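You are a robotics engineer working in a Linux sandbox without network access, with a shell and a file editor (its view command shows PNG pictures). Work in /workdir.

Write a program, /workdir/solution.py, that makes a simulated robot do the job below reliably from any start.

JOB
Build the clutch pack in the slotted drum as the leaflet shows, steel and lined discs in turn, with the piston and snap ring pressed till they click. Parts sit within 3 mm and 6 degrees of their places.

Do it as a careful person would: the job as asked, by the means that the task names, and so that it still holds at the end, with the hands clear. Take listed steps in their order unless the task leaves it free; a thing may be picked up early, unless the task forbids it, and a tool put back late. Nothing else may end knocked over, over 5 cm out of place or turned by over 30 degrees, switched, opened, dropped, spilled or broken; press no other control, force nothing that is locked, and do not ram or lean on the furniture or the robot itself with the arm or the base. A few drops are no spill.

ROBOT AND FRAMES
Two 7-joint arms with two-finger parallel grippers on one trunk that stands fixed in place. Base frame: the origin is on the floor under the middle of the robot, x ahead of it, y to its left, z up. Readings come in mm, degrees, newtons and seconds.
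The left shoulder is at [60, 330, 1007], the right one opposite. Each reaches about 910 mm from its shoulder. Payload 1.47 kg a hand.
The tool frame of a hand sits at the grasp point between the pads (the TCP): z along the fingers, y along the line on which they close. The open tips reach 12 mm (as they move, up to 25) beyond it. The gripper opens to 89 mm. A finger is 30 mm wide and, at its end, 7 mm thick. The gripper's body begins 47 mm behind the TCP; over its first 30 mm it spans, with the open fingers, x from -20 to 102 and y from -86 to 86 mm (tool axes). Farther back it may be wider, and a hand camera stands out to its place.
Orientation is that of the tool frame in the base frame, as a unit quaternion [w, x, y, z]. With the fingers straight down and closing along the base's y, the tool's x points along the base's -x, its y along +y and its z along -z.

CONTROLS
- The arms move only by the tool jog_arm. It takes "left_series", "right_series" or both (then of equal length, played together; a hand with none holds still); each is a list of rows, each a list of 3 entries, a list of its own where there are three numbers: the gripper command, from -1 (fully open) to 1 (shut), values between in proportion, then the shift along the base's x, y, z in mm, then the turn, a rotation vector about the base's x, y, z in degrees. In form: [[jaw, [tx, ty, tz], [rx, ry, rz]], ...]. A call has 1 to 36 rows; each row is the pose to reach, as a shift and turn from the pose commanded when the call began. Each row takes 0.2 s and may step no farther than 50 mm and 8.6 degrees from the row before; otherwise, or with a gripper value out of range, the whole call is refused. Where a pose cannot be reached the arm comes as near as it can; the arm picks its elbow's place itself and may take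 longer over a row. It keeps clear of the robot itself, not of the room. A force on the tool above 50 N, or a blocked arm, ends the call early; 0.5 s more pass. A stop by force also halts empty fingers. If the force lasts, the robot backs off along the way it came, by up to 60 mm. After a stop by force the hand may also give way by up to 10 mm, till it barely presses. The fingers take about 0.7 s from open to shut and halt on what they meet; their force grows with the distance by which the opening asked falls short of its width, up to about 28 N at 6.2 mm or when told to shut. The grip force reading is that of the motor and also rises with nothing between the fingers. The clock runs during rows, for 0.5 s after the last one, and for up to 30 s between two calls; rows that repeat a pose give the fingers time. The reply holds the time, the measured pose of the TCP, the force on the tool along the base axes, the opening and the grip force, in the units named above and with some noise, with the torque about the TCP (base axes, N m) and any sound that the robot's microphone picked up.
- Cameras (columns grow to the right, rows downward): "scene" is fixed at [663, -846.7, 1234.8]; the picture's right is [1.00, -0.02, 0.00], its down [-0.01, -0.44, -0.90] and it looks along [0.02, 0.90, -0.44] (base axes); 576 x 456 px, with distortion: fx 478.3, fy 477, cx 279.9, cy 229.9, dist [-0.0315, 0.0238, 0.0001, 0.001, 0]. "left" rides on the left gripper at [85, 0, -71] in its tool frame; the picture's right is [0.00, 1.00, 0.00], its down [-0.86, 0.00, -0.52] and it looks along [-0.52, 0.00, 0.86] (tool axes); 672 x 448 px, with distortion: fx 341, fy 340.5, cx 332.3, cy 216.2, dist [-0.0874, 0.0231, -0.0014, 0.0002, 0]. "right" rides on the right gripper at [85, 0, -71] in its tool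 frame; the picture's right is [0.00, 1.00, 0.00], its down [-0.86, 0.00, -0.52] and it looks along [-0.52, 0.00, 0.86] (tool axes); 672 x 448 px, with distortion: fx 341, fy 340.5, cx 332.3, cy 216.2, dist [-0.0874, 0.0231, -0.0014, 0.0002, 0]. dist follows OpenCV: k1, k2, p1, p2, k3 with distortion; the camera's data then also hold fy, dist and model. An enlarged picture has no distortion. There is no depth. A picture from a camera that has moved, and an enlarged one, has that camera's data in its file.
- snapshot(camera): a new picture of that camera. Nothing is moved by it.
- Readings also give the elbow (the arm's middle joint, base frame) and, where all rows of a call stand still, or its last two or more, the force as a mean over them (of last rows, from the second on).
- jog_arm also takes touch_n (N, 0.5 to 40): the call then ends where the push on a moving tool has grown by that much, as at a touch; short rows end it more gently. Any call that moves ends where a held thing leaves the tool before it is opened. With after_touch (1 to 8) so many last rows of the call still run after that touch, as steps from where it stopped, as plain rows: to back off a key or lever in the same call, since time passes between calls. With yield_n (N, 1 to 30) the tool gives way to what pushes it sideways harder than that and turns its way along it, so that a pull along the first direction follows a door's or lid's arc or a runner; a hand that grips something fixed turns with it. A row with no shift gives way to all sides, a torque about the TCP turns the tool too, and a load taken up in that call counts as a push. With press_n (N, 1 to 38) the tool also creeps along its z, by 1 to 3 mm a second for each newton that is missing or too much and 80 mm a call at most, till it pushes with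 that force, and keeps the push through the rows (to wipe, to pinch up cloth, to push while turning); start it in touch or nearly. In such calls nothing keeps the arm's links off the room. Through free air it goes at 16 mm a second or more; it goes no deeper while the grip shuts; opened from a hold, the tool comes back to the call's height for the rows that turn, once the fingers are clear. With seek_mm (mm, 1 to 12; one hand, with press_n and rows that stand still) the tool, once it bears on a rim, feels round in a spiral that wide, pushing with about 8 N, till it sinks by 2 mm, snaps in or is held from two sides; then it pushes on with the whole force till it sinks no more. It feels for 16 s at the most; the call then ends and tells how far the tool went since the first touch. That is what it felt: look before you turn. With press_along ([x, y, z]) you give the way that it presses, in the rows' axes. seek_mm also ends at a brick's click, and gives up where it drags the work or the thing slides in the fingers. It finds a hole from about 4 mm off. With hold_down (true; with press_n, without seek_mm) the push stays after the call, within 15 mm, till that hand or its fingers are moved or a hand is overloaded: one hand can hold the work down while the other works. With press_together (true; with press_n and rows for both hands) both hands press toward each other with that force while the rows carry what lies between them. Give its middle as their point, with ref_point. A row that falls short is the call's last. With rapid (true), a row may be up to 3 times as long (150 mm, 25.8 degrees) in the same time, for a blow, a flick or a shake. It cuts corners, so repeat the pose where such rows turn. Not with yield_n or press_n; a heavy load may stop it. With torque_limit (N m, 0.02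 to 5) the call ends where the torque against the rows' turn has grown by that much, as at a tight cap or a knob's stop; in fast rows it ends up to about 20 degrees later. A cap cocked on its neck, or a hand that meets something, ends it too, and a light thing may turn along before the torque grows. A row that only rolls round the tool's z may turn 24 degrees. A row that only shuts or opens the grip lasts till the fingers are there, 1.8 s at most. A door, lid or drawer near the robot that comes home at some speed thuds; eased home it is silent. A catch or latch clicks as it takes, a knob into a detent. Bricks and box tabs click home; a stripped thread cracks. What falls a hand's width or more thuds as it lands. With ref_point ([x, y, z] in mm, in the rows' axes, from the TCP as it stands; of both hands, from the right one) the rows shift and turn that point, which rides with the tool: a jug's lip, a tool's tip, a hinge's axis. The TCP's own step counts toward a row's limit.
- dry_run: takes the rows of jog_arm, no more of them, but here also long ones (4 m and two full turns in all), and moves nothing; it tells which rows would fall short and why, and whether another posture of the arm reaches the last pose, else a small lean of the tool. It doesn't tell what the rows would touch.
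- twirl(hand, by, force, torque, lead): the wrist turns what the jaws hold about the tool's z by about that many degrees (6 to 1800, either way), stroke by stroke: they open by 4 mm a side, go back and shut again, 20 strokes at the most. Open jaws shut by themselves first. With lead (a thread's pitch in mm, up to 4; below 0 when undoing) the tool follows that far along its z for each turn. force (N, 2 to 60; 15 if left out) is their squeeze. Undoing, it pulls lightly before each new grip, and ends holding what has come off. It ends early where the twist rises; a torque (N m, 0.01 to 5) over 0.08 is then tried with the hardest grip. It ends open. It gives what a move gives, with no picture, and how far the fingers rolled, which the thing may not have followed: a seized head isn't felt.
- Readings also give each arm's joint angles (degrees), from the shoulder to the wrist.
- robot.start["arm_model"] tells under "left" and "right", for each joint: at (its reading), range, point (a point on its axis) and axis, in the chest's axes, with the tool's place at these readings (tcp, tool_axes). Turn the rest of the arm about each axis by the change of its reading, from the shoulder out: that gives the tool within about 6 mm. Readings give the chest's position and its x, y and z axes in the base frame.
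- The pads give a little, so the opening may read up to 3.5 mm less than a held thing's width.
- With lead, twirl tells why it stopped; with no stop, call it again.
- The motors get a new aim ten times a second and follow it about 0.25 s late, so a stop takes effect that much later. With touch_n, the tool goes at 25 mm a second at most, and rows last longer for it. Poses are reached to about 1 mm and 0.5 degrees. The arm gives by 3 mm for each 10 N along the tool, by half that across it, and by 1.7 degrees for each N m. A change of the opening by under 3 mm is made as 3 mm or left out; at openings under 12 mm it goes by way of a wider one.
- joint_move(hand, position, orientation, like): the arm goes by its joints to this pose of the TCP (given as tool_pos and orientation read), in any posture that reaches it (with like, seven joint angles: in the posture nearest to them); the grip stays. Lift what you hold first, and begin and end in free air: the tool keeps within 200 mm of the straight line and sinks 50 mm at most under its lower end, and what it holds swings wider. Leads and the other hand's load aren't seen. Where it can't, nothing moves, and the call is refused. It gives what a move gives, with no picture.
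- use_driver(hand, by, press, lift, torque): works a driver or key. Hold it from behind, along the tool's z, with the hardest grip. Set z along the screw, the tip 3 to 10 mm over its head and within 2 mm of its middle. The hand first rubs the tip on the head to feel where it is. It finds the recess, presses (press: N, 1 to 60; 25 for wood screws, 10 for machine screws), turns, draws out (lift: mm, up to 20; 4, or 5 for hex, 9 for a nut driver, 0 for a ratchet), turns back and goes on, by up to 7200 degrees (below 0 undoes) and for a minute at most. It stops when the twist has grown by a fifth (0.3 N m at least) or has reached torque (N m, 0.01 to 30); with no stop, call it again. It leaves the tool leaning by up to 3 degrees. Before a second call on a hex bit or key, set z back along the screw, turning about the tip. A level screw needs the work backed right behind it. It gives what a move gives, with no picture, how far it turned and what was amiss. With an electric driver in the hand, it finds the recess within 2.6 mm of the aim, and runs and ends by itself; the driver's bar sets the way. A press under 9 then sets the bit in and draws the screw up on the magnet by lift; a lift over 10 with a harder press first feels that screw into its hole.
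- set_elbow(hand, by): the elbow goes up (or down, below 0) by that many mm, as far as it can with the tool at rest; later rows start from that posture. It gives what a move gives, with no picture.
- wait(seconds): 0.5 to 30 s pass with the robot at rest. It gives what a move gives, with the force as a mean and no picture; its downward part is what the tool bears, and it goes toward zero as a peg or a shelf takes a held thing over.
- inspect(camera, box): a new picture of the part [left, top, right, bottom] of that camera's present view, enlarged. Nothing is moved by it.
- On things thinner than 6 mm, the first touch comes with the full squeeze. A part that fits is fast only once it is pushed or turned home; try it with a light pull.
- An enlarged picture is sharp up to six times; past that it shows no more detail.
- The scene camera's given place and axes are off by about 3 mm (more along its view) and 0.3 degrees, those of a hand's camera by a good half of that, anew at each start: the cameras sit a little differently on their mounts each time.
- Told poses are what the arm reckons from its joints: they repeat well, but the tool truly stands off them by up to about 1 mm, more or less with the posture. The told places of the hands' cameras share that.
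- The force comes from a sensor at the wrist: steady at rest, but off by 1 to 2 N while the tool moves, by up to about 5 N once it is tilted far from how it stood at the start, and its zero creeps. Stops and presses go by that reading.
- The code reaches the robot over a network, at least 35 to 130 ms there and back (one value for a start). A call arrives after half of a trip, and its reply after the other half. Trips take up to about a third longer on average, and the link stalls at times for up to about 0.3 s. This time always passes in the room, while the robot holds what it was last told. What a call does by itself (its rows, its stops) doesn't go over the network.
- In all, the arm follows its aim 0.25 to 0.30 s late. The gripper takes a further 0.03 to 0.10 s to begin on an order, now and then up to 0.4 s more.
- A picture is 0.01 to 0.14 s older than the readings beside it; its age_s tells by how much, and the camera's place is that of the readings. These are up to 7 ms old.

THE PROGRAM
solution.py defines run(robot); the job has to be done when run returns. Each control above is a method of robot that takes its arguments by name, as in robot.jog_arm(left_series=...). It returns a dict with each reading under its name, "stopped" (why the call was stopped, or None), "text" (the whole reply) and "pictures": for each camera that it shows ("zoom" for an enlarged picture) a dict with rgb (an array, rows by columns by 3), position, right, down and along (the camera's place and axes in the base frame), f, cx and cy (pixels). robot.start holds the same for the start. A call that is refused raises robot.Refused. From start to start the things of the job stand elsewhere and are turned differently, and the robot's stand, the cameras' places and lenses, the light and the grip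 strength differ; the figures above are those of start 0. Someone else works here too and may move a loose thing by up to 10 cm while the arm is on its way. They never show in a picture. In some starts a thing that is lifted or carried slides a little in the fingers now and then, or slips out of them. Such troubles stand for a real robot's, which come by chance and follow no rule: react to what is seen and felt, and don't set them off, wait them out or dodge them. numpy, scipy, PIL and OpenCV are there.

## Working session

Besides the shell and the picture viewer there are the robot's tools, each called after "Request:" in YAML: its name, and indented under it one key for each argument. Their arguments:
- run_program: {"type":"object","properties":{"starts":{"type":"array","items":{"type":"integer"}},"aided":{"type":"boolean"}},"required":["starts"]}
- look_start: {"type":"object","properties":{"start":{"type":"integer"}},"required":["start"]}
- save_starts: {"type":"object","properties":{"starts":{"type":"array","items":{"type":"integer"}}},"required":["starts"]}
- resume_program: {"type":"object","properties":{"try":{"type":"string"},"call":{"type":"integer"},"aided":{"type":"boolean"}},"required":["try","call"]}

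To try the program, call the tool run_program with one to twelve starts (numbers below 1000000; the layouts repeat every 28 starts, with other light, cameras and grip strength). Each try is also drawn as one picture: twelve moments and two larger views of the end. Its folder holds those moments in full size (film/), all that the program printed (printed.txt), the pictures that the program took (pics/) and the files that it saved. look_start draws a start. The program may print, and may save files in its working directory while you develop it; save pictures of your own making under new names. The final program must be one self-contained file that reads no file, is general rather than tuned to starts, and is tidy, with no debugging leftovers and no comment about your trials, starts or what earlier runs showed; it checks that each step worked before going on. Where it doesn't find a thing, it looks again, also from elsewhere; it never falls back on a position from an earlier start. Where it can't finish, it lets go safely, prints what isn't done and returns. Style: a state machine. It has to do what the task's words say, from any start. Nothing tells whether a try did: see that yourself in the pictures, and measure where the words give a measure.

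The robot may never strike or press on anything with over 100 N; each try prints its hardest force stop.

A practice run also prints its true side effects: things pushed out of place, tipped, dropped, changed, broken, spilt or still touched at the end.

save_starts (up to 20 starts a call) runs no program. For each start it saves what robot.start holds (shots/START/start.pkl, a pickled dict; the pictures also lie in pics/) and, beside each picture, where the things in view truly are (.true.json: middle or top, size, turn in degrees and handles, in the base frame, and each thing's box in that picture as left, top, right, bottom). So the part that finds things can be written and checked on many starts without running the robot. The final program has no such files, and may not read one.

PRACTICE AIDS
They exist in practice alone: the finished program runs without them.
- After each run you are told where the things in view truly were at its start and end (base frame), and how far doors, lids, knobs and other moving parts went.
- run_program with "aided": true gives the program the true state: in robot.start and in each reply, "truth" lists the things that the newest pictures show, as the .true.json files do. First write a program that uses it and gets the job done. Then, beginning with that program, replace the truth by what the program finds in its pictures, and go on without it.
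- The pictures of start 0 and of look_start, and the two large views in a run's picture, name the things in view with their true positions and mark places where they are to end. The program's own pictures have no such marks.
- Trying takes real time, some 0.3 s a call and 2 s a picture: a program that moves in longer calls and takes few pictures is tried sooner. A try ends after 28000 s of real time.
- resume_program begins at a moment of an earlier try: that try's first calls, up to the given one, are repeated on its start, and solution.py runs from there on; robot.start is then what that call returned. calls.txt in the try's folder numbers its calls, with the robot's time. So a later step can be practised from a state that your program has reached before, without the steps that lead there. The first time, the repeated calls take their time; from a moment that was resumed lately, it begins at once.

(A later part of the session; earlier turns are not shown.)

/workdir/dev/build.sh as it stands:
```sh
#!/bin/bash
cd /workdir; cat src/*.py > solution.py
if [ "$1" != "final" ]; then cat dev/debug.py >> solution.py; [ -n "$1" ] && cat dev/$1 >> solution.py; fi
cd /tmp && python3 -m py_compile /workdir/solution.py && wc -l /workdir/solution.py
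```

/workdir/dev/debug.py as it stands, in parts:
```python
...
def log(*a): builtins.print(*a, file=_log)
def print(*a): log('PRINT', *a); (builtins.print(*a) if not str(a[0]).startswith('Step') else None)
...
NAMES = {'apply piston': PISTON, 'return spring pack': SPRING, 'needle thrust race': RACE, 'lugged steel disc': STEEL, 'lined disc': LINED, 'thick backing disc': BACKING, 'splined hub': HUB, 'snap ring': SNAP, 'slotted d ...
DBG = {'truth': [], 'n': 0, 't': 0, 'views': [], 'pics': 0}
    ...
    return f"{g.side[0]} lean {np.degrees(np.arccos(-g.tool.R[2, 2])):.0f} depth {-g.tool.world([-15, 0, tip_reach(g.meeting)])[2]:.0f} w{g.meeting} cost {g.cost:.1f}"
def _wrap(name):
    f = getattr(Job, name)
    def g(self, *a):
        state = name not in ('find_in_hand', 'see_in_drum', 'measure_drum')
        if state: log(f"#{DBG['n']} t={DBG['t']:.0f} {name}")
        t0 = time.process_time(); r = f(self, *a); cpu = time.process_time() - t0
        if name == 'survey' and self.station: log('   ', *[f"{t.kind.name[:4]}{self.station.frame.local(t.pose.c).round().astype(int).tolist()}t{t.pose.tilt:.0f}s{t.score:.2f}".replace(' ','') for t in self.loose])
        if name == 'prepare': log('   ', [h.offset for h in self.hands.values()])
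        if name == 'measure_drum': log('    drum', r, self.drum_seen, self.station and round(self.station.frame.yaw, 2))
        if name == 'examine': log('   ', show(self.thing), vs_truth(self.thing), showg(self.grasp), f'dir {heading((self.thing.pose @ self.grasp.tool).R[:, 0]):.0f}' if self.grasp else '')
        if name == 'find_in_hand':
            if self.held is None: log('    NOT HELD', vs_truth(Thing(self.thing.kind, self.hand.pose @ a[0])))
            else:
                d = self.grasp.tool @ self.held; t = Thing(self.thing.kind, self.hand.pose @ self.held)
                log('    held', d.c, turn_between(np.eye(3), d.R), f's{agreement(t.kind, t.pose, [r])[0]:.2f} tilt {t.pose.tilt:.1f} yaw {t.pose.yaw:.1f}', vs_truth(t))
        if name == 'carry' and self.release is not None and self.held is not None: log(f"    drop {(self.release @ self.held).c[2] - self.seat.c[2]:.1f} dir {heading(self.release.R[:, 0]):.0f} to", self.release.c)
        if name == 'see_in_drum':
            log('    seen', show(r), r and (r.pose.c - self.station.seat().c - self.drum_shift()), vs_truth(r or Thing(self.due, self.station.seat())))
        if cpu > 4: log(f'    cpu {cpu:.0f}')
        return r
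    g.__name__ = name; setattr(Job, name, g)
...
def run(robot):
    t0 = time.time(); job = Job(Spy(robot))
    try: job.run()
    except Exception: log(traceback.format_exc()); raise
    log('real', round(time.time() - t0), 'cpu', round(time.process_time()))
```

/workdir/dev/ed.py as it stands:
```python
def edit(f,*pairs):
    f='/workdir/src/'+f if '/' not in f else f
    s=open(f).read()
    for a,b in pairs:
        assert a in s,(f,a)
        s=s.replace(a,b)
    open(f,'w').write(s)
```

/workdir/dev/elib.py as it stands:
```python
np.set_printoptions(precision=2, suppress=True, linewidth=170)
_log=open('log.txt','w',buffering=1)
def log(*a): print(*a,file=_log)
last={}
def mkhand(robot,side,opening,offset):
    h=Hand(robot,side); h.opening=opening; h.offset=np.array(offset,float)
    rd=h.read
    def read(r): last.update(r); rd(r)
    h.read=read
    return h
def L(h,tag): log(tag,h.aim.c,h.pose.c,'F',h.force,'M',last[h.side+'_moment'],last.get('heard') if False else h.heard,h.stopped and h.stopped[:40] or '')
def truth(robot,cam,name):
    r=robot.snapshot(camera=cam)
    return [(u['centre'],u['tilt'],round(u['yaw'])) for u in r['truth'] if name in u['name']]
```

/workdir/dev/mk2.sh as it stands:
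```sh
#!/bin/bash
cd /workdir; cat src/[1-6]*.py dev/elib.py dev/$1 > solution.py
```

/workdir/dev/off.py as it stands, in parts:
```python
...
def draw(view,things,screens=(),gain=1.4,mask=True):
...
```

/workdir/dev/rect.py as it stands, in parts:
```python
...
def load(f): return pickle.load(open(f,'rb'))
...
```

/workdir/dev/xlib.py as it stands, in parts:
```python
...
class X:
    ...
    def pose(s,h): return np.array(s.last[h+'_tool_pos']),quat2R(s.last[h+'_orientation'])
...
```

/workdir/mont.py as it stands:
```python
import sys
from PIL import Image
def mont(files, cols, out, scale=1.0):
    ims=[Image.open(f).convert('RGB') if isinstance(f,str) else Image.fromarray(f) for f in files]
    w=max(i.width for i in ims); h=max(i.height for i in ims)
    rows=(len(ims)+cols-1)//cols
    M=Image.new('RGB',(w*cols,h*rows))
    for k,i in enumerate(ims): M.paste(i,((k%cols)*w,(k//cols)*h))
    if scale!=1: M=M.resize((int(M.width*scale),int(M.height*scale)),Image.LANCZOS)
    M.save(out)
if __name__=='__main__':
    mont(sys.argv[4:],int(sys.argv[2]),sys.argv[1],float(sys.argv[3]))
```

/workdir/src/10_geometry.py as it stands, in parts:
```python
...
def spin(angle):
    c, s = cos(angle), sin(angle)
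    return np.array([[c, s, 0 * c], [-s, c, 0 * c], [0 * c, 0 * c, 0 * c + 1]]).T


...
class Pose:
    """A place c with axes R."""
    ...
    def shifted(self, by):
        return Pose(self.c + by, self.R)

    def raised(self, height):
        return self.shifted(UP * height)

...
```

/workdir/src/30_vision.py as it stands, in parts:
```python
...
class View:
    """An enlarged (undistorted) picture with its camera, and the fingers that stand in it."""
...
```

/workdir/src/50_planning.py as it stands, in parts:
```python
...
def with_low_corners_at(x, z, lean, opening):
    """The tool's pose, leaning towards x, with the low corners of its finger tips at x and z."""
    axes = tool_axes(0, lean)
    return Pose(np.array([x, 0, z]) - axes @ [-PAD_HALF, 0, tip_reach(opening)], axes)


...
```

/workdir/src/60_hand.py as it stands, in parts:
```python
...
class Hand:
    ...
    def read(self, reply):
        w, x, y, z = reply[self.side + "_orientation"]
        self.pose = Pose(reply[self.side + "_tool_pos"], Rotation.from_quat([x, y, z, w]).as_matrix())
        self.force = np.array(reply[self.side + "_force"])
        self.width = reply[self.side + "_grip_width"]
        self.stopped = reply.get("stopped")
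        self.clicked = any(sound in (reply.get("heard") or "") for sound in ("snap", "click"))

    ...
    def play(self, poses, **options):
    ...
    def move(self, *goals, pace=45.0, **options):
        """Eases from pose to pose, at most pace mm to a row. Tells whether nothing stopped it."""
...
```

```bash
cd /workdir && cat > tmp/p.py <<'EOF'
import sys; sys.path.insert(0,'dev')
from ed import edit
edit('/workdir/dev/debug.py',
('''        if state: log(f"#{DBG['n']} t={DBG['t']:.0f} {name}")
''','''        if state: log(f"#{DBG['n']} t={DBG['t']:.0f} {name}")
        if name in STATES: _states.append((DBG['n'], name, dump_state(self))); pickle.dump(_states, open('states.pkl', 'wb'))
'''),
('''def _wrap(name):''','''import io
STATES = ('choose', 'examine', 'take', 'carry', 'lower', 'let_go', 'check', 'press', 'survey', 'put_back', 'recover')
_states = []
def _make(name): return object.__new__(globals()[name])
class _P(pickle.Pickler):
    def persistent_id(s, o):
        if isinstance(o, Kind): return ('kind', o.name)
        if isinstance(o, Spy): return ('robot', 0)
        if isinstance(o, type) and o.__name__ in ('Pose', 'Thing', 'Grasp', 'Hand', 'Station', 'Job'): return ('cls', o.__name__)
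        if isinstance(o, np.ndarray) and o.size > 1e5: return ('zeros', o.shape)
def dump_state(job):
    f = io.BytesIO(); _P(f).dump(job.__dict__); return f.getvalue()
def load_state(data, robot):
    class U(pickle.Unpickler):
        def persistent_load(s, p):
            return {'kind': lambda n: [k for k in NAMES.values() if k.name == n][0], 'robot': lambda n: robot, 'cls': lambda n: globals()[n], 'zeros': lambda n: np.zeros(n, np.uint8)}[p[0]](p[1])
    return U(io.BytesIO(data)).load()
RESUME = None
def _wrap(name):'''),
('''    try: job.run()
''','''    if RESUME:
        DBG['n'], name, data = RESUME
        old = load_state(data, job.hands['left'].robot)
        for side, h in old['hands'].items(): h.__dict__ = {**job.hands[side].__dict__, **h.__dict__}
        job.__dict__.update(old); job.prepare = getattr(job, name)
    try: job.run()
'''))
EOF
python3 tmp/p.py; cat > dev/resume.py <<'EOF'
import sys,pickle,subprocess
run,call=sys.argv[1],int(sys.argv[2])
S=pickle.load(open(f'/workdir/runs/{run}/states.pkl','rb'))
c=[s for s in S if s[0]==call and (len(sys.argv)<4 or s[1]==sys.argv[3])]
extra=open('/workdir/dev/'+sys.argv[4]).read() if len(sys.argv)>4 else ''
open('/workdir/dev/_r.py','w').write(f'RESUME = {c[0]!r}\n'+extra)
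subprocess.run(['bash','/workdir/dev/build.sh','_r.py']); print(c[0][:2])
EOF
bash dev/build.sh
```

```text
1432 /workdir/solution.py
```

Request:
run_program:
  starts: [2,3]
  aided: true

```text
start 2: the program ran to its end; ended at 302 s after 162 calls; force stops 0; side effects: none; picture: runs/019_start2/film.png
truly, at the start (base frame, mm): return spring pack middle [585.0, -20.0, 766.0], turned -93.0 degrees; needle thrust race middle [590.0, -92.0, 764.0], turned -90.0 degrees; lugged steel disc middle [620.0, 100.0, 763.0], turned -57.0 degrees; lined disc middle [617.0, -204.0, 763.0], turned -87.0 degrees; lugged steel disc middle [769.0, 87.0, 763.0], turned -64.0 degrees; lined disc middle [759.0, -211.0, 763.0], turned -96.0 degrees; lugged steel disc middle [620.0, 230.0, 763.0], turned -54.0 degrees; lined disc middle [619.0, -339.0, 763.0], turned -87.0 degrees; lugged steel disc middle [755.0, 230.0, 763.0], turned -62.0 degrees; lined disc middle [756.0, -329.0, 763.0], turned -92.0 degrees; thick backing disc middle [619.0, 374.0, 764.0], turned -73.0 degrees; splined hub middle [646.0, -438.0, 781.0], turned 179.0 degrees; apply piston middle [733.0, 304.0, 772.0], turned -41.0 degrees; snap ring middle [620.0, -460.0, 763.0], turned -90.0 degrees; slotted drum middle [745.0, -50.0, 791.0], turned -90.0 degrees
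truly, at the end (base frame, mm): return spring pack middle [585.0, -19.0, 766.0], turned -93.0 degrees; needle thrust race middle [590.0, -92.0, 764.0], turned -90.0 degrees; lugged steel disc middle [620.0, 100.0, 763.0], turned -57.0 degrees; lined disc middle [617.0, -204.0, 763.0], turned -87.0 degrees; lugged steel disc middle [769.0, 87.0, 763.0], turned -64.0 degrees; lined disc middle [759.0, -211.0, 763.0], turned -96.0 degrees; lugged steel disc middle [620.0, 230.0, 763.0], turned -54.0 degrees; lined disc middle [619.0, -339.0, 763.0], turned -87.0 degrees; lugged steel disc middle [755.0, 230.0, 763.0], turned -62.0 degrees; lined disc middle [756.0, -329.0, 763.0], turned -92.0 degrees; thick backing disc middle [619.0, 374.0, 764.0], turned -73.0 degrees; splined hub middle [646.0, -438.0, 781.0], turned 179.0 degrees; apply piston middle [745.0, -50.0, 788.0], turned -94.0 degrees; snap ring middle [620.0, -460.0, 763.0], turned -90.0 degrees
Not done: spring pack, thrust race, steel disc, lined disc, steel disc, lined disc, steel disc, lined disc, steel disc, lined disc, backing disc, hub, snap ring.

start 3: the program ran to its end; ended at 236 s after 118 calls; force stops 0; side effects: none; picture: runs/019_start3/film.png
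truly, at the start (base frame, mm): return spring pack middle [583.0, -12.0, 766.0], turned -91.0 degrees; needle thrust race middle [590.0, -92.0, 764.0], turned -90.0 degrees; lugged steel disc middle [620.0, 100.0, 763.0], turned -57.0 degrees; lined disc middle [620.0, -192.0, 763.0], turned -89.0 degrees; lugged steel disc middle [756.0, 86.0, 763.0], turned -64.0 degrees; lined disc middle [751.0, -218.0, 763.0], turned -95.0 degrees; lugged steel disc middle [620.0, 230.0, 763.0], turned -54.0 degrees; lined disc middle [620.0, -330.0, 763.0], turned -84.0 degrees; lugged steel disc middle [755.0, 230.0, 763.0], turned -62.0 degrees; lined disc middle [755.0, -330.0, 763.0], turned -92.0 degrees; thick backing disc middle [619.0, 359.0, 764.0], turned -60.0 degrees; splined hub middle [691.0, -425.0, 770.0], turned -113.0 degrees; apply piston middle [708.0, 385.0, 769.0], turned 135.0 degrees; snap ring middle [617.0, -444.0, 763.0], turned -89.0 degrees; slotted drum middle [745.0, -50.0, 791.0], turned -90.0 degrees
truly, at the end (base frame, mm): return spring pack middle [583.0, -12.0, 766.0], turned -91.0 degrees; needle thrust race middle [590.0, -92.0, 764.0], turned -90.0 degrees; lugged steel disc middle [620.0, 100.0, 763.0], turned -57.0 degrees; lined disc middle [620.0, -192.0, 763.0], turned -89.0 degrees; lugged steel disc middle [756.0, 86.0, 763.0], turned -64.0 degrees; lined disc middle [751.0, -218.0, 763.0], turned -95.0 degrees; lugged steel disc middle [620.0, 230.0, 763.0], turned -54.0 degrees; lined disc middle [620.0, -330.0, 763.0], turned -84.0 degrees; lugged steel disc middle [755.0, 230.0, 763.0], turned -62.0 degrees; lined disc middle [755.0, -330.0, 763.0], turned -92.0 degrees; thick backing disc middle [618.0, 359.0, 764.0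], turned -61.0 degrees; splined hub middle [691.0, -425.0, 770.0], turned -113.0 degrees; apply piston middle [745.0, -50.0, 788.0], turned 98.0 degrees; snap ring middle [617.0, -444.0, 763.0], turned -89.0 degrees
Not done: spring pack, thrust race, steel disc, lined disc, steel disc, lined disc, steel disc, lined disc, steel disc, lined disc, backing disc, hub, snap ring.
```

```bash
cd /workdir && cat runs/019_start2/log.txt | cut -c1-200 | tail -n +9;  cat runs/019_start3/log.txt | cut -c1-200 | tail -n 32
```

```text
#33 t=58 choose
#33 t=58 examine
    piston [733.1 303.3 780.7] t1.4 y-0.2 s0.71 TRUE [733.0, 304.0, 772.0] t2 y-41 err [ 0.1 -1.  -0.3] l lean 18 depth 6 w58 cost 3.7 dir 0
    cpu 5
#38 t=100 take
   #40 l touch_n 732.3 304.2 798.7 F -0.1 -0.3 -0.2 w 51.9 g 0.1 
   #41 l 732.2 304.2 799.0 F -0.1 -0.4 -1.7 w 66.1 g 0.0 
    held [-1.2 -0.2 -0.5] [-0.5  6.6  0.1] s0.73 tilt 6.5 yaw -0.3 TRUE [731.0, 304.0, 799.0] t6 y-41 err [ 0.2 -0.5 -0.1]
#43 t=108 carry
    held [-0.6  0.  -1.6] [-0.6 10.6  0.1] s0.81 tilt 3.9 yaw -39.8 TRUE [745.0, -50.0, 848.0] t4 y-80 err [ 0.8 -1.3  0.1]
    drop 4.0 dir -40 to [742.1 -49.3 820.7]
#45 t=114 lower
   #47 l touch_n 742.9 -49.4 864.7 F 0.0 -0.3 -1.9 w 65.5 g 0.0 
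   #48 l 742.9 -49.5 864.4 F 0.0 -0.2 -1.8 w 65.5 g 0.1 
   #49 l 742.8 -49.6 863.5 F -0.1 -0.2 -1.8 w 65.5 g 0.0 
   #50 l 742.7 -49.3 862.6 F -0.2 -0.4 -1.6 w 65.5 g 0.2 
   #51 l 742.5 -49.4 861.9 F -0.1 -0.3 -1.6 w 65.5 g 0.0 
   #52 l 742.7 -49.7 861.1 F 0.4 -1.0 -0.7 w 65.5 g 0.0 
   #53 l 742.7 -49.5 861.1 F 1.7 -2.3 0.0 w 65.5 g 0.1 
   #54 l 743.2 -50.2 859.8 F 1.8 -2.2 0.2 w 65.5 g 0.1 
   #55 l 743.3 -50.0 859.5 F 2.4 -3.0 1.1 w 65.5 g 0.1 
   #56 l 743.6 -50.4 857.2 F 2.4 -2.2 -0.4 w 65.5 g 0.1 
   #57 l 743.5 -50.5 856.9 F 2.7 -2.4 0.4 w 65.5 g 0.0 
   #58 l 744.0 -50.6 856.4 F 0.5 -1.0 1.9 w 66.4 g 0.0 
   #59 l 744.2 -50.5 855.9 F 0.0 -0.7 2.1 w 66.4 g 0.1 
   #60 l 744.3 -50.5 855.9 F 0.1 -0.7 2.0 w 66.4 g 0.0 
   #61 l 744.1 -50.4 856.0 F 1.7 -1.8 2.0 w 66.4 g 0.0 
   #62 l 744.4 -50.3 855.7 F 0.2 -0.8 2.5 w 66.1 g 0.2 
#63 t=130 carry
    held [-0.9 -0.2 -3.2] [-0.5 19.   0. ] s0.82 tilt 8.7 yaw -49.8 TRUE [745.0, -49.0, 848.0] t9 y-90 err [-0.  -1.2 -0.3]
    NOT HELD TRUE [745.0, -50.0, 828.0] t15 y-87 err [ 0.3 -0.8 22.5]
#67 t=133 recover
#69 t=137 check
   #70 l 696.6 -22.6 859.1 F 0.0 -0.3 -0.5 w 88.7 g 0.1 
    seen piston [747.  -51.8 836.6] t14.9 y-90.0 s0.77 [ 1.9 -0.3 39.9] TRUE [745.0, -50.0, 828.0] t15 y-87 err [-0.3 -1.3 -0.1]
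#73 t=139 choose
    cpu 4
#73 t=139 examine
    piston [747.4 -49.5 836.7] t14.4 y-92.1 s0.77 TRUE [745.0, -50.0, 828.0] t15 y-87 err [ 0.2  1.  -0. ] r lean 24 depth 6 w59 cost 4.1 dir 25
    cpu 6
#78 t=158 take
   #80 r touch_n 751.7 -50.2 855.8 F -0.3 0.0 -0.4 w 52.8 g 0.2 
   #81 r 751.9 -50.4 855.1 F -0.4 0.0 -1.8 w 66.4 g 0.1 
    held [ 0.3 -0.8  1.2] [ 0.1  1.  -0.2] s0.73 tilt 14.7 yaw -92.2 TRUE [744.0, -49.0, 858.0] t15 y-87 err [ 1.1  0.4 -0.4]
#83 t=167 carry
    held [-0.1 -1.2  0.9] [ 0.   0.3 -0.2] s0.74 tilt 0.5 yaw -100.0 TRUE [744.0, -49.0, 850.0] t0 y-94 err [ 0.5  0.7 -0.1]
    drop 4.0 dir 20 to [746.3 -49.8 819. ]
#85 t=170 lower
   #87 r touch_n 746.4 -49.3 863.6 F -0.3 0.2 -1.5 w 66.4 g 0.0 
   #88 r 746.1 -49.2 862.4 F -0.5 -0.1 -1.4 w 66.4 g 0.1 
   #89 r 746.2 -49.2 862.0 F -0.4 -0.1 -1.6 w 66.4 g 0.0 
   #90 r 746.9 -49.0 860.9 F -0.5 0.0 -1.5 w 66.4 g 0.1 
   #91 r 746.8 -49.0 860.5 F -0.2 -0.2 -1.3 w 66.4 g 0.1 
   #92 r 746.4 -49.5 859.1 F -0.3 0.0 -1.3 w 66.4 g 0.1 
   #93 r 746.6 -49.4 857.2 F -0.3 0.1 -1.4 w 66.4 g 0.0 
   #94 r 746.6 -49.4 857.2 F -0.8 0.0 -1.3 w 66.4 g 0.0 
   #95 r 746.6 -49.8 855.2 F -0.4 -0.1 -1.6 w 66.4 g 0.1 
   #96 r 745.7 -49.6 853.8 F -0.2 -0.2 -1.8 w 66.4 g 0.0 
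   #97 r 746.0 -49.5 851.5 F -0.2 -0.2 -1.5 w 66.4 g 0.0 
   #98 r 746.0 -49.3 849.8 F -0.3 -0.2 -1.5 w 66.4 g 0.0 
   #99 r 746.3 -49.3 847.7 F -0.3 -0.2 -1.5 w 66.4 g 0.1 
   #100 r 746.4 -49.1 846.1 F -0.2 0.0 -1.8 w 66.4 g 0.0 
   #101 r 746.4 -49.3 844.3 F -0.6 0.0 -1.7 w 66.4 g 0.0 
   #102 r 746.5 -49.6 842.4 F -0.4 0.0 -1.7 w 66.4 g 0.1 
   #103 r 746.5 -49.5 840.4 F -0.4 0.1 -1.8 w 66.4 g 0.1 
   #104 r 746.6 -49.6 837.9 F -0.7 0.0 -1.8 w 66.4 g 0.1 
   #105 r 746.6 -49.8 835.9 F -0.4 0.0 -1.8 w 66.4 g 0.0 
   #106 r 746.5 -49.7 835.0 F -0.4 -0.3 -1.3 w 66.4 g 0.0 
   #107 r 746.9 -49.5 834.1 F -0.3 -0.5 1.2 w 66.7 g 0.1 
   #108 r 746.4 -49.4 833.1 F 0.6 -0.2 1.8 w 66.7 g 0.1 
   #109 r 746.2 -49.2 831.9 F 0.0 0.0 1.7 w 66.7 g 0.0 
   #110 r 746.2 -49.2 831.5 F 0.0 0.0 1.4 w 66.7 g 0.0 
   #111 r 746.2 -49.5 830.8 F -0.2 0.2 1.4 w 66.7 g 0.1 
   #112 r 746.1 -49.6 830.2 F -0.1 0.0 1.6 w 66.7 g 0.0 
   #113 r 746.1 -49.7 830.0 F -0.1 -0.1 2.0 w 66.7 g 0.1 
   #114 r 746.5 -50.0 829.5 F -0.2 -0.4 2.7 w 66.7 g 0.0 
   #115 r 746.5 -50.0 829.4 F -0.8 -0.4 2.8 w 66.7 g 0.1 
   #116 r 746.5 -50.0 829.4 F -0.6 -0.4 3.0 w 66.7 g 0.0 
   #117 r 746.5 -50.0 829.4 F -0.7 -0.5 2.5 w 66.7 g 0.1 
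#118 t=199 carry
    NOT HELD TRUE [745.0, -50.0, 789.0] t0 y-94 err [ 0.1  1.5 61.2]
#120 t=201 recover
#122 t=204 check
   #123 r 692.4 -71.3 859.3 F -0.3 0.1 0.0 w 88.7 g 0.0 
    seen piston [745.  -49.5 798.2] t1.1 y-89.9 s0.74 [-0.4 -0.   1.5] TRUE [745.0, -50.0, 789.0] t0 y-94 err [0.1 0.5 0.2]
#126 t=206 press
   #128 r touch_n 752.2 -44.5 826.0 F -0.4 -0.1 0.2 w 23.5 g 0.1 
   #129 r 752.3 -44.6 824.9 F -0.3 0.0 -0.2 w 23.5 g 0.1 
   #130 r 752.4 -44.8 822.9 F -0.2 0.0 0.0 w 23.5 g 0.0 
   #131 r 752.6 -44.6 822.7 F -0.3 0.1 1.2 w 24.1 g 0.1 
   #132 r 752.6 -44.6 822.7 F -1.1 -0.1 2.9 w 24.1 g 0.6 
   #133 r 752.8 -44.4 822.6 F -2.1 -0.7 5.0 w 24.1 g 0.0 
   #134 r 752.7 -44.5 822.7 F -0.1 0.2 5.6 w 24.1 g 0.6 
   #135 r 752.7 -44.5 822.6 F -1.0 0.0 7.3 w 24.1 g 0.1 
   #136 r 752.7 -44.5 822.6 F -1.9 -0.4 8.7 w 24.1 g 0.5 
   #137 r 752.7 -44.4 822.6 F -2.9 -1.0 10.8 w 24.1 g 0.5 
   #138 r 752.7 -44.4 822.5 F -3.8 -1.2 12.0 w 24.1 g 0.3 
   #139 r 752.7 -44.3 822.5 F -5.2 -2.1 14.2 w 24.1 g 0.6 
   #140 r 752.8 -44.0 822.4 F -2.8 -0.7 15.0 w 24.4 g 0.9 
   #141 r 752.7 -43.9 822.4 F -3.6 -1.1 16.7 w 24.4 g 1.5 
   #142 r 752.7 -43.9 822.4 F -4.9 -1.5 18.4 w 24.4 g 1.9 
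   #143 r 752.7 -43.9 822.4 F -4.2 -2.0 19.8 w 24.4 g 1.7 
   #144 r 752.6 -43.9 822.4 F -4.0 -1.3 20.7 w 24.4 g 1.8 
   #145 r 752.6 -43.9 822.2 F -4.9 -1.7 22.5 w 24.4 g 1.7 
   #146 r 752.0 -44.1 821.4 F -3.7 -1.7 22.6 w 24.4 g 1.8 {'heard': 'snap'}
#148 t=230 step_done
PRINT Step 1: the piston is in.
#148 t=230 choose
    cpu 14
#148 t=230 examine
    spring [585.4 -18.6 771. ] t1.2 y0.2 s0.71 TRUE [585.0, -20.0, 766.0] t0 y-93 err [0.5 1.4 0.5] r lean 12 depth 9 w59 cost 5.7 dir 30
    cpu 31
#154 t=275 take
   #156 r touch_n 585.6 -18.7 785.3 F -0.6 0.1 -0.2 w 66.4 g 0.0 
   #157 r 585.7 -18.7 785.7 F -0.5 -0.2 -0.1 w 58.9 g 27.9 
    held [-0.3 -0.  -1.1] [-1.3  1.1 -0.4] s0.68 tilt 1.1 yaw 0.2 TRUE [585.0, -19.0, 794.0] t0 y-93 err [-0.1  0.3 -1. ]
#159 t=293 carry
#159 t=293 put_back
#159 t=293 give_up
   #160 r touch_n 585.4 -18.2 785.4 F -0.5 0.0 0.8 w 58.9 g 28.0 {'stopped': 'touch'}
   #161 r 585.4 -18.2 785.4 F -0.5 0.3 -0.2 w 60.9 g 0.1 
PRINT Not done: spring pack, thrust race, steel disc, lined disc, steel disc, lined disc, steel disc, lined disc, steel disc, lined disc, backing disc, hub, snap ring.
#161 t=297 finish
real 272 cpu 98
   #92 r 751.7 -45.0 824.2 F -0.3 -0.2 6.0 w 24.0 g 0.1 
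   #93 r 751.8 -44.9 824.2 F -0.4 -1.2 7.3 w 24.0 g 0.5 
   #94 r 751.8 -44.9 824.1 F -0.4 -0.9 9.0 w 24.0 g 0.3 
   #95 r 751.8 -44.9 824.1 F -1.2 -0.9 10.3 w 24.0 g 0.4 
   #96 r 751.8 -44.9 824.1 F -2.2 -1.4 12.5 w 24.0 g 0.1 
   #97 r 751.8 -44.9 824.1 F -3.3 -1.9 13.6 w 24.0 g 0.3 
   #98 r 751.7 -44.8 824.0 F -2.5 -2.1 15.6 w 24.0 g 1.3 
   #99 r 751.6 -44.8 824.0 F -2.3 -1.4 16.3 w 24.0 g 0.9 
   #100 r 751.6 -44.8 824.0 F -3.3 -1.7 18.4 w 24.0 g 0.9 
   #101 r 751.5 -44.8 824.0 F -2.7 -2.0 19.1 w 24.3 g 0.8 
   #102 r 751.5 -44.8 823.9 F -2.8 -1.4 20.6 w 24.3 g 1.6 
   #103 r 751.5 -44.8 823.9 F -3.4 -1.7 21.8 w 24.3 g 1.4 
   #104 r 751.0 -45.0 823.0 F -2.8 -2.0 22.7 w 24.3 g 2.1 {'heard': 'snap'}
#106 t=180 step_done
PRINT Step 1: the piston is in.
#106 t=180 choose
    cpu 16
#106 t=180 examine
    spring [582.8 -12.4 771.7] t1.2 y-0.2 s0.79 TRUE [583.0, -12.0, 766.0] t0 y-91 err [-0.3 -0.4  1.2] r lean 12 depth 9 w59 cost 5.7 dir 30
    cpu 20
#110 t=211 take
   #112 r touch_n 582.9 -11.8 787.4 F 0.4 -0.2 0.4 w 66.3 g 0.0 
   #113 r 582.9 -11.8 787.5 F 0.3 -0.1 0.4 w 58.8 g 28.0 
    held [ 0.6 -0.4 -1.2] [-0.1 -0.6 -0.2] s0.73 tilt 0.6 yaw -0.2 TRUE [583.0, -12.0, 794.0] t0 y-91 err [ 0.2 -0.3  1.6]
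#115 t=227 carry
#115 t=227 put_back
#115 t=227 give_up
   #116 r touch_n 583.5 -11.2 787.7 F 0.7 0.0 0.7 w 58.8 g 27.8 {'stopped': 'touch'}
   #117 r 583.3 -12.2 787.7 F 0.5 -0.1 0.4 w 60.3 g 0.0 
PRINT Not done: spring pack, thrust race, steel disc, lined disc, steel disc, lined disc, steel disc, lined disc, steel disc, lined disc, backing disc, hub, snap ring.
#117 t=231 finish
real 208 cpu 75
```

```bash
cd /workdir && grep -n "drum True\|array" runs/019_start3/log.txt | head; sed -n 9,62p runs/019_start3/log.txt | cut -c1-170 | grep -v "^   #[5-6]" ; cat > dev/e9.py <<'EOF'
def run(robot):
    h=mkhand(robot,'right',50,[-2.6,0.3,2.1])
    C=np.array([744.7,-49.8,827.])
    for dirn,depth in ((30,6),(30,14),(30,25),(0,25)):
        base=Pose(C,spin(dirn))
        tool=base@with_low_corners_at(-12.5,-depth,12,50)
        h.move(tool.raised(depth+12),pace=10); h.move(tool,pace=6,touch_n=3); L(h,f'dir {dirn} depth {depth}')
        f0=h.force
        for s in (1,-1):
            out=[]
            y0=3.5 if depth>10 else 7
            h.move(tool.shifted(s*y0*base.R[:,1]),pace=3)
            for k in range(14):
                h.play([h.aim.shifted(s*0.7*base.R[:,1])]*2)
                f=(h.force-f0)@base.R[:,1]; out.append(f"{(h.pose.c-tool.c)@base.R[:,1]:.1f}:{f:.1f}")
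                if abs(f)>4: break
            log('   ',*out,'w',h.width)
        h.move(tool,tool.raised(depth+12),pace=8)
EOF
bash dev/mk2.sh e9.py
```

```text
4:    [array([1.6, 2.3, 0.9]), array([-2.7,  0.2,  2.1])]
6:    drum True {'left': array([744.1, -50.8, 826.5]), 'right': array([744.7, -49.9, 828.7])} -0.05
#33 t=57 choose
#33 t=57 examine
    piston [707.2 384.7 777.2] t7.5 y0.4 s0.75 TRUE [708.0, 385.0, 769.0] t7 y135 err [ 0.3 -0.5 -0.7] l lean 18 depth 6 w58 cost 3.6 dir 1
    cpu 5
#38 t=99 take
   #40 l touch_n 703.9 384.9 795.9 F -0.1 -0.2 0.0 w 51.9 g 0.0 
   #41 l 703.6 384.7 794.9 F 0.0 -0.1 -1.1 w 66.0 g 0.0 
    held [-1.7  0.5 -2. ] [ 0.3 12.7 -0.3] s0.77 tilt 5.1 yaw 0.2 TRUE [706.0, 385.0, 794.0] t5 y136 err [-0.7 -0.2 -0.6]
#43 t=107 carry
    held [-2.2 -0.3 -2.1] [ 0.  14.9 -0.3] s0.80 tilt 1.8 yaw -40.1 TRUE [744.0, -51.0, 850.0] t1 y95 err [-0.9  0.1 -0.5]
    drop 8.9 dir -40 to [741.4 -48.2 827.1]
#45 t=114 lower
   #47 l touch_n 741.6 -48.7 866.3 F 0.0 -0.3 -1.3 w 65.7 g 0.0 
   #48 l 741.7 -48.7 865.8 F -0.1 -0.4 -1.2 w 65.7 g 0.1 
   #49 l 742.1 -48.0 864.8 F 0.0 0.0 -1.1 w 65.7 g 0.1 
   #70 l 741.9 -48.6 832.5 F -0.2 0.1 1.7 w 65.7 g 0.2 
   #71 l 741.9 -48.6 832.4 F -0.5 0.5 3.3 w 65.7 g 0.1 
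   #72 l 741.9 -48.6 832.4 F -0.6 0.6 3.2 w 65.7 g 0.0 
   #73 l 741.9 -48.6 832.4 F -0.8 0.5 3.2 w 65.7 g 0.0 
   #74 l 741.9 -48.6 832.4 F -0.6 0.5 3.2 w 65.7 g 0.1 
   #75 l 741.9 -48.6 832.4 F -0.7 0.5 3.2 w 65.7 g 0.1 
#76 t=142 carry
    NOT HELD TRUE [745.0, -50.0, 789.0] t0 y98 err [-0.6 -0.2 61.1]
#78 t=144 recover
#80 t=147 check
   #81 l 695.4 -22.8 859.9 F 0.0 -0.1 0.2 w 88.8 g 0.1 
    seen piston [744.1 -50.4 797.9] t2.1 y-90.1 s0.76 [0.  0.4 1.4] TRUE [745.0, -50.0, 789.0] t0 y98 err [-0.7 -0.1 -0.1]
#84 t=149 press
   #87 r touch_n 751.4 -45.1 827.0 F 0.8 -0.1 0.4 w 23.7 g 0.1 
   #88 r 751.3 -45.0 826.2 F 0.6 -0.1 0.4 w 23.7 g 0.0 
   #89 r 751.5 -45.0 824.3 F -0.2 -0.6 1.2 w 23.7 g 0.0 
   #90 r 751.7 -45.0 824.3 F 1.1 0.6 2.9 w 24.0 g 0.1 
   #91 r 751.6 -44.9 824.2 F 1.3 -0.4 3.9 w 23.7 g 0.0 
   #92 r 751.7 -45.0 824.2 F -0.3 -0.2 6.0 w 24.0 g 0.1 
```

Request:
resume_program:
  try: "019_start3"
  call: 106

```text
start 3: the program crashed; ended at 184 s after 3 calls; force stops 0; side effects: none; picture: runs/020_start3/film.png
truly, at the start (base frame, mm): return spring pack middle [583.0, -12.0, 766.0], turned -91.0 degrees; needle thrust race middle [590.0, -92.0, 764.0], turned -90.0 degrees; lugged steel disc middle [620.0, 100.0, 763.0], turned -57.0 degrees; lined disc middle [620.0, -192.0, 763.0], turned -89.0 degrees; lugged steel disc middle [756.0, 86.0, 763.0], turned -64.0 degrees; lined disc middle [751.0, -218.0, 763.0], turned -95.0 degrees; lugged steel disc middle [620.0, 230.0, 763.0], turned -54.0 degrees; lined disc middle [620.0, -330.0, 763.0], turned -84.0 degrees; lugged steel disc middle [755.0, 230.0, 763.0], turned -62.0 degrees; lined disc middle [755.0, -330.0, 763.0], turned -92.0 degrees; thick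 backing disc middle [619.0, 359.0, 764.0], turned -60.0 degrees; splined hub middle [691.0, -425.0, 770.0], turned -113.0 degrees; apply piston middle [708.0, 385.0, 769.0], turned 135.0 degrees; snap ring middle [617.0, -444.0, 763.0], turned -89.0 degrees; slotted drum middle [745.0, -50.0, 791.0], turned -90.0 degrees
truly, at the end (base frame, mm): return spring pack middle [583.0, -12.0, 766.0], turned -91.0 degrees; needle thrust race middle [590.0, -92.0, 764.0], turned -90.0 degrees; lugged steel disc middle [620.0, 100.0, 763.0], turned -57.0 degrees; lined disc middle [620.0, -192.0, 763.0], turned -89.0 degrees; lugged steel disc middle [756.0, 86.0, 763.0], turned -64.0 degrees; lined disc middle [751.0, -218.0, 763.0], turned -95.0 degrees; lugged steel disc middle [620.0, 230.0, 763.0], turned -54.0 degrees; lined disc middle [620.0, -330.0, 763.0], turned -84.0 degrees; lugged steel disc middle [755.0, 230.0, 763.0], turned -62.0 degrees; lined disc middle [755.0, -330.0, 763.0], turned -92.0 degrees; thick backing disc middle [618.0, 359.0, 764.0], turned -61.0 degrees; splined hub middle [691.0, -425.0, 770.0], turned -113.0 degrees; apply piston middle [745.0, -50.0, 788.0], turned 98.0 degrees; snap ring middle [617.0, -444.0, 763.0], turned -89.0 degrees; slotted drum middle [745.0, -50.0, 791.0], turned -89.0 degrees; leaflet middle [955.0, -6.0, 883.0], turned -84.0 degrees
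Traceback (most recent call last):
  File "solution.py", line 1005, in run
    h.move(tool.raised(depth+12),pace=10); h.move(tool,pace=6,touch_n=3); L(h,f'dir {dirn} depth {depth}')
                                                                          ~^^^^^^^^^^^^^^^^^^^^^^^^^^^^^^^
  File "solution.py", line 995, in L
    def L(h,tag): log(tag,h.aim.c,h.pose.c,'F',h.force,'M',last[h.side+'_moment'],last.get('heard') if False else h.heard,h.stopped and h.stopped[:40] or '')
                                                                                                                  ^^^^^^^
AttributeError: 'Hand' object has no attribute 'heard'. Did you mean: 'read'?
```

```bash
cd /workdir && cat runs/020_start3/log.txt | cut -c1-200
```

```text
(no output)
```

```bash
cd /workdir && sed -i "s/last.get('heard') if False else h.heard/h.clicked or ''/" dev/elib.py && bash dev/mk2.sh e9.py; python3 - <<'EOF'
import pickle,glob
for r in ('019_start2','019_start3'):
    for f in sorted(glob.glob(f'/workdir/runs/{r}/v*.pkl')):
        t=pickle.load(open(f,'rb'))[-1]
        print(f[-8:-4],[(u['centre'],round(u['yaw'],2),u['tilt']) for u in t if 'drum' in u['name']],end=' ') if any('drum' in u['name'] for u in t) else None
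    print()
EOF
```

```text
0003 [([745.0, -50.0, 791.0], -90.0, 0)] 0006 [([745.0, -50.0, 791.0], -90.0, 0)] 0008 [([745.0, -50.0, 791.0], -90.0, 0)] 0010 [([745.0, -50.0, 791.0], -90.0, 0)] 0012 [([745.0, -50.0, 791.0], -90.0, 0)] 0014 [([745.0, -50.0, 791.0], -90.0, 0)] 0017 [([745.0, -50.0, 791.0], -90.0, 0)] 0019 [([745.0, -50.0, 791.0], -90.0, 0)] 0026 [([745.0, -50.0, 791.0], -90.0, 0)] 0028 [([745.0, -50.0, 791.0], -90.0, 0)] 0031 [([745.0, -50.0, 791.0], -90.0, 0)] 0033 [([745.0, -50.0, 791.0], -90.0, 0)] 0036 [([745.0, -50.0, 791.0], -90.0, 0)] 0038 [([745.0, -50.0, 791.0], -90.0, 0)] 0043 [([745.0, -50.0, 791.0], -90.0, 0)] 0045 [([745.0, -50.0, 791.0], -90.0, 0)] 0065 [([745.0, -50.0, 791.0], -90.0, 0)] 0067 [([745.0, -50.0, 791.0], -90.0, 0)] 0071 [([745.0, -50.0, 791.0], -90.0, 0)] 0073 [([745.0, -50.0, 791.0], -90.0, 0)] 0076 [([745.0, -50.0, 791.0], -90.0, 0)] 0078 [([745.0, -50.0, 791.0], -90.0, 0)] 0083 [([745.0, -50.0, 791.0], -90.0, 0)] 0085 [([745.0, -50.0, 791.0], -90.0, 0)] 0120 [([745.0, -50.0, 791.0], -90.0, 0)] 0124 [([745.0, -50.0, 791.0], -90.0, 0)] 0126 [([745.0, -50.0, 791.0], -90.0, 0)] 0150 [([745.0, -50.0, 791.0], -90.0, 0)] 0152 [([745.0, -50.0, 791.0], -90.0, 0)] 0154 [([745.0, -50.0, 791.0], -90.0, 0)] 0159 [([745.0, -50.0, 791.0], -90.0, 0)] 
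0003 [([745.0, -50.0, 791.0], -90.0, 0)] 0006 [([745.0, -50.0, 791.0], -90.0, 0)] 0008 [([745.0, -50.0, 791.0], -90.0, 0)] 0010 [([745.0, -50.0, 791.0], -90.0, 0)] 0012 [([745.0, -50.0, 791.0], -90.0, 0)] 0014 [([745.0, -50.0, 791.0], -90.0, 0)] 0017 [([745.0, -50.0, 791.0], -90.0, 0)] 0019 [([745.0, -50.0, 791.0], -90.0, 0)] 0026 [([745.0, -50.0, 791.0], -90.0, 0)] 0028 [([745.0, -50.0, 791.0], -90.0, 0)] 0031 [([745.0, -50.0, 791.0], -90.0, 0)] 0033 [([745.0, -50.0, 791.0], -90.0, 0)] 0038 [([745.0, -50.0, 791.0], -90.0, 0)] 0043 [([745.0, -50.0, 791.0], -90.0, 0)] 0045 [([745.0, -50.0, 791.0], -90.0, 0)] 0078 [([745.0, -50.0, 791.0], -90.0, 0)] 0082 [([745.0, -50.0, 791.0], -90.0, 0)] 0084 [([745.0, -50.0, 791.0], -90.0, 0)] 0108 [([745.0, -50.0, 791.0], -89.0, 0)] 0110 [([745.0, -50.0, 791.0], -89.0, 0)] 0115 [([745.0, -50.0, 791.0], -89.0, 0)] 
```

Request:
resume_program:
  try: "019_start3"
  call: 106

```text
start 3: the program ran to its end; ended at 313 s after 110 calls; force stops 0; side effects: none; picture: runs/021_start3/film.png
truly, at the start (base frame, mm): return spring pack middle [583.0, -12.0, 766.0], turned -91.0 degrees; needle thrust race middle [590.0, -92.0, 764.0], turned -90.0 degrees; lugged steel disc middle [620.0, 100.0, 763.0], turned -57.0 degrees; lined disc middle [620.0, -192.0, 763.0], turned -89.0 degrees; lugged steel disc middle [756.0, 86.0, 763.0], turned -64.0 degrees; lined disc middle [751.0, -218.0, 763.0], turned -95.0 degrees; lugged steel disc middle [620.0, 230.0, 763.0], turned -54.0 degrees; lined disc middle [620.0, -330.0, 763.0], turned -84.0 degrees; lugged steel disc middle [755.0, 230.0, 763.0], turned -62.0 degrees; lined disc middle [755.0, -330.0, 763.0], turned -92.0 degrees; thick backing disc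 middle [619.0, 359.0, 764.0], turned -60.0 degrees; splined hub middle [691.0, -425.0, 770.0], turned -113.0 degrees; apply piston middle [708.0, 385.0, 769.0], turned 135.0 degrees; snap ring middle [617.0, -444.0, 763.0], turned -89.0 degrees; slotted drum middle [745.0, -50.0, 791.0], turned -90.0 degrees
truly, at the end (base frame, mm): return spring pack middle [583.0, -12.0, 766.0], turned -91.0 degrees; needle thrust race middle [590.0, -92.0, 764.0], turned -90.0 degrees; lugged steel disc middle [620.0, 100.0, 763.0], turned -57.0 degrees; lined disc middle [620.0, -192.0, 763.0], turned -89.0 degrees; lugged steel disc middle [756.0, 86.0, 763.0], turned -64.0 degrees; lined disc middle [751.0, -218.0, 763.0], turned -95.0 degrees; lugged steel disc middle [620.0, 230.0, 763.0], turned -54.0 degrees; lined disc middle [620.0, -330.0, 763.0], turned -84.0 degrees; lugged steel disc middle [755.0, 230.0, 763.0], turned -62.0 degrees; lined disc middle [755.0, -330.0, 763.0], turned -92.0 degrees; thick backing disc middle [618.0, 359.0, 764.0], turned -61.0 degrees; splined hub middle [691.0, -425.0, 770.0], turned -113.0 degrees; apply piston middle [745.0, -51.0, 788.0], turned 99.0 degrees; snap ring middle [617.0, -444.0, 763.0], turned -89.0 degrees; slotted drum middle [745.0, -51.0, 791.0], turned -89.0 degrees; leaflet middle [955.0, -6.0, 883.0], turned -84.0 degrees
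```

```bash
cd /workdir && cat runs/021_start3/log.txt | cut -c1-200
```

```text
dir 30 depth 6 [742.52 -51.06 846.21] [742.4 -50.6 847.1] F [0.8 0.  0.3] M [0.0, 0.12, 0.01]  
    8.1:-0.3 8.1:-0.3 9.6:-0.3 9.5:-0.2 10.1:0.0 10.8:-0.3 11.7:-0.2 12.1:-1.9 12.6:-2.0 13.8:-2.1 13.8:-2.3 14.8:-2.6 15.9:-2.5 15.8:-2.5 w 49.5
    -6.9:-0.0 -8.6:-0.3 -8.5:-0.1 -10.0:0.4 -10.0:0.4 -10.5:1.9 -10.9:1.6 -12.0:1.9 -13.1:2.0 -12.9:1.8 -13.4:2.3 -14.1:2.6 -14.6:2.8 -15.2:3.5 w 50.1
dir 30 depth 14 [742.52 -51.06 838.21] [742.4 -51.  839.3] F [ 0.5 -0.2 -0.1] M [0.03, 0.07, 0.01]  
    4.6:-0.0 4.4:-0.0 5.3:0.0 5.9:0.0 6.3:-1.0 6.7:-2.5 7.9:-2.4 8.6:-2.6 8.8:-2.6 9.3:-2.8 10.2:-3.0 10.9:-3.0 12.0:-3.0 12.2:-3.0 w 49.5
    -4.0:0.0 -5.1:0.6 -5.1:0.5 -5.4:2.6 -6.1:2.5 -6.6:2.6 -7.5:2.5 -8.1:2.9 -8.8:2.9 -9.7:3.0 -10.2:2.9 -10.6:3.0 -11.3:3.2 -12.2:3.4 w 50.1
dir 30 depth 25 [742.52 -51.06 827.21] [742.8 -51.2 827.2] F [ 0.8 -0.1  0.2] M [0.03, 0.12, 0.02]  
    3.7:0.1 4.4:0.1 5.6:-0.5 5.6:-0.9 5.9:-2.4 6.1:-3.2 6.1:-3.8 6.1:-3.9 6.7:-4.8 w 48.9
    -4.1:0.5 -4.1:0.7 -4.3:2.7 -4.7:3.2 -4.7:3.2 -4.8:3.9 -5.5:4.7 w 48.9
dir 0 depth 25 [742.18 -49.8  827.21] [741.9 -49.7 827.9] F [0.4 0.  0.5] M [0.0, 0.08, 0.0]  
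    4.5:-0.1 4.4:0.0 5.4:-0.3 5.7:-1.7 5.8:-2.3 6.3:-3.5 6.3:-3.6 6.6:-3.7 8.0:-3.8 8.0:-3.8 9.1:-4.4 w 49.2
    -4.2:0.1 -4.3:1.8 -4.4:2.4 -4.5:3.8 -4.5:3.7 -5.3:4.2 w 48.9
```

```bash
cd /workdir && cat >> dev/off.py <<'EOF'

def lv(run,n):
    p,j,c,R,o,off,tr=pickle.load(open(f'/workdir/runs/{run}/v{n:04d}.pkl','rb'))
    p['rgb']=cv2.imdecode(j,1)[...,::-1]; v=View(p,Pose(c,R),o,off); v.truth=tr; v.pic=p; v.w=o; return v
def save(ims,name='tmp/m.png',cols=2,h=480):
    ims=[cv2.resize(i,(int(i.shape[1]*h/i.shape[0]),h),interpolation=cv2.INTER_AREA) for i in ims]
    W=max(i.shape[1] for i in ims); ims=[np.pad(i,((0,0),(0,W-i.shape[1]),(0,0))) for i in ims]
    while len(ims)%cols: ims.append(ims[0]*0)
    cv2.imwrite(name,np.vstack([np.hstack(ims[k:k+cols]) for k in range(0,len(ims),cols)])[...,::-1])
EOF
python3 - <<'EOF'
exec(open('/workdir/dev/off.py').read())
save([draw(lv('019_start2',n),[],gain=1.8,mask=False) for n in (6,17,31,45,124,126)],cols=3,h=440)
EOF
```

```text
(no output)
```

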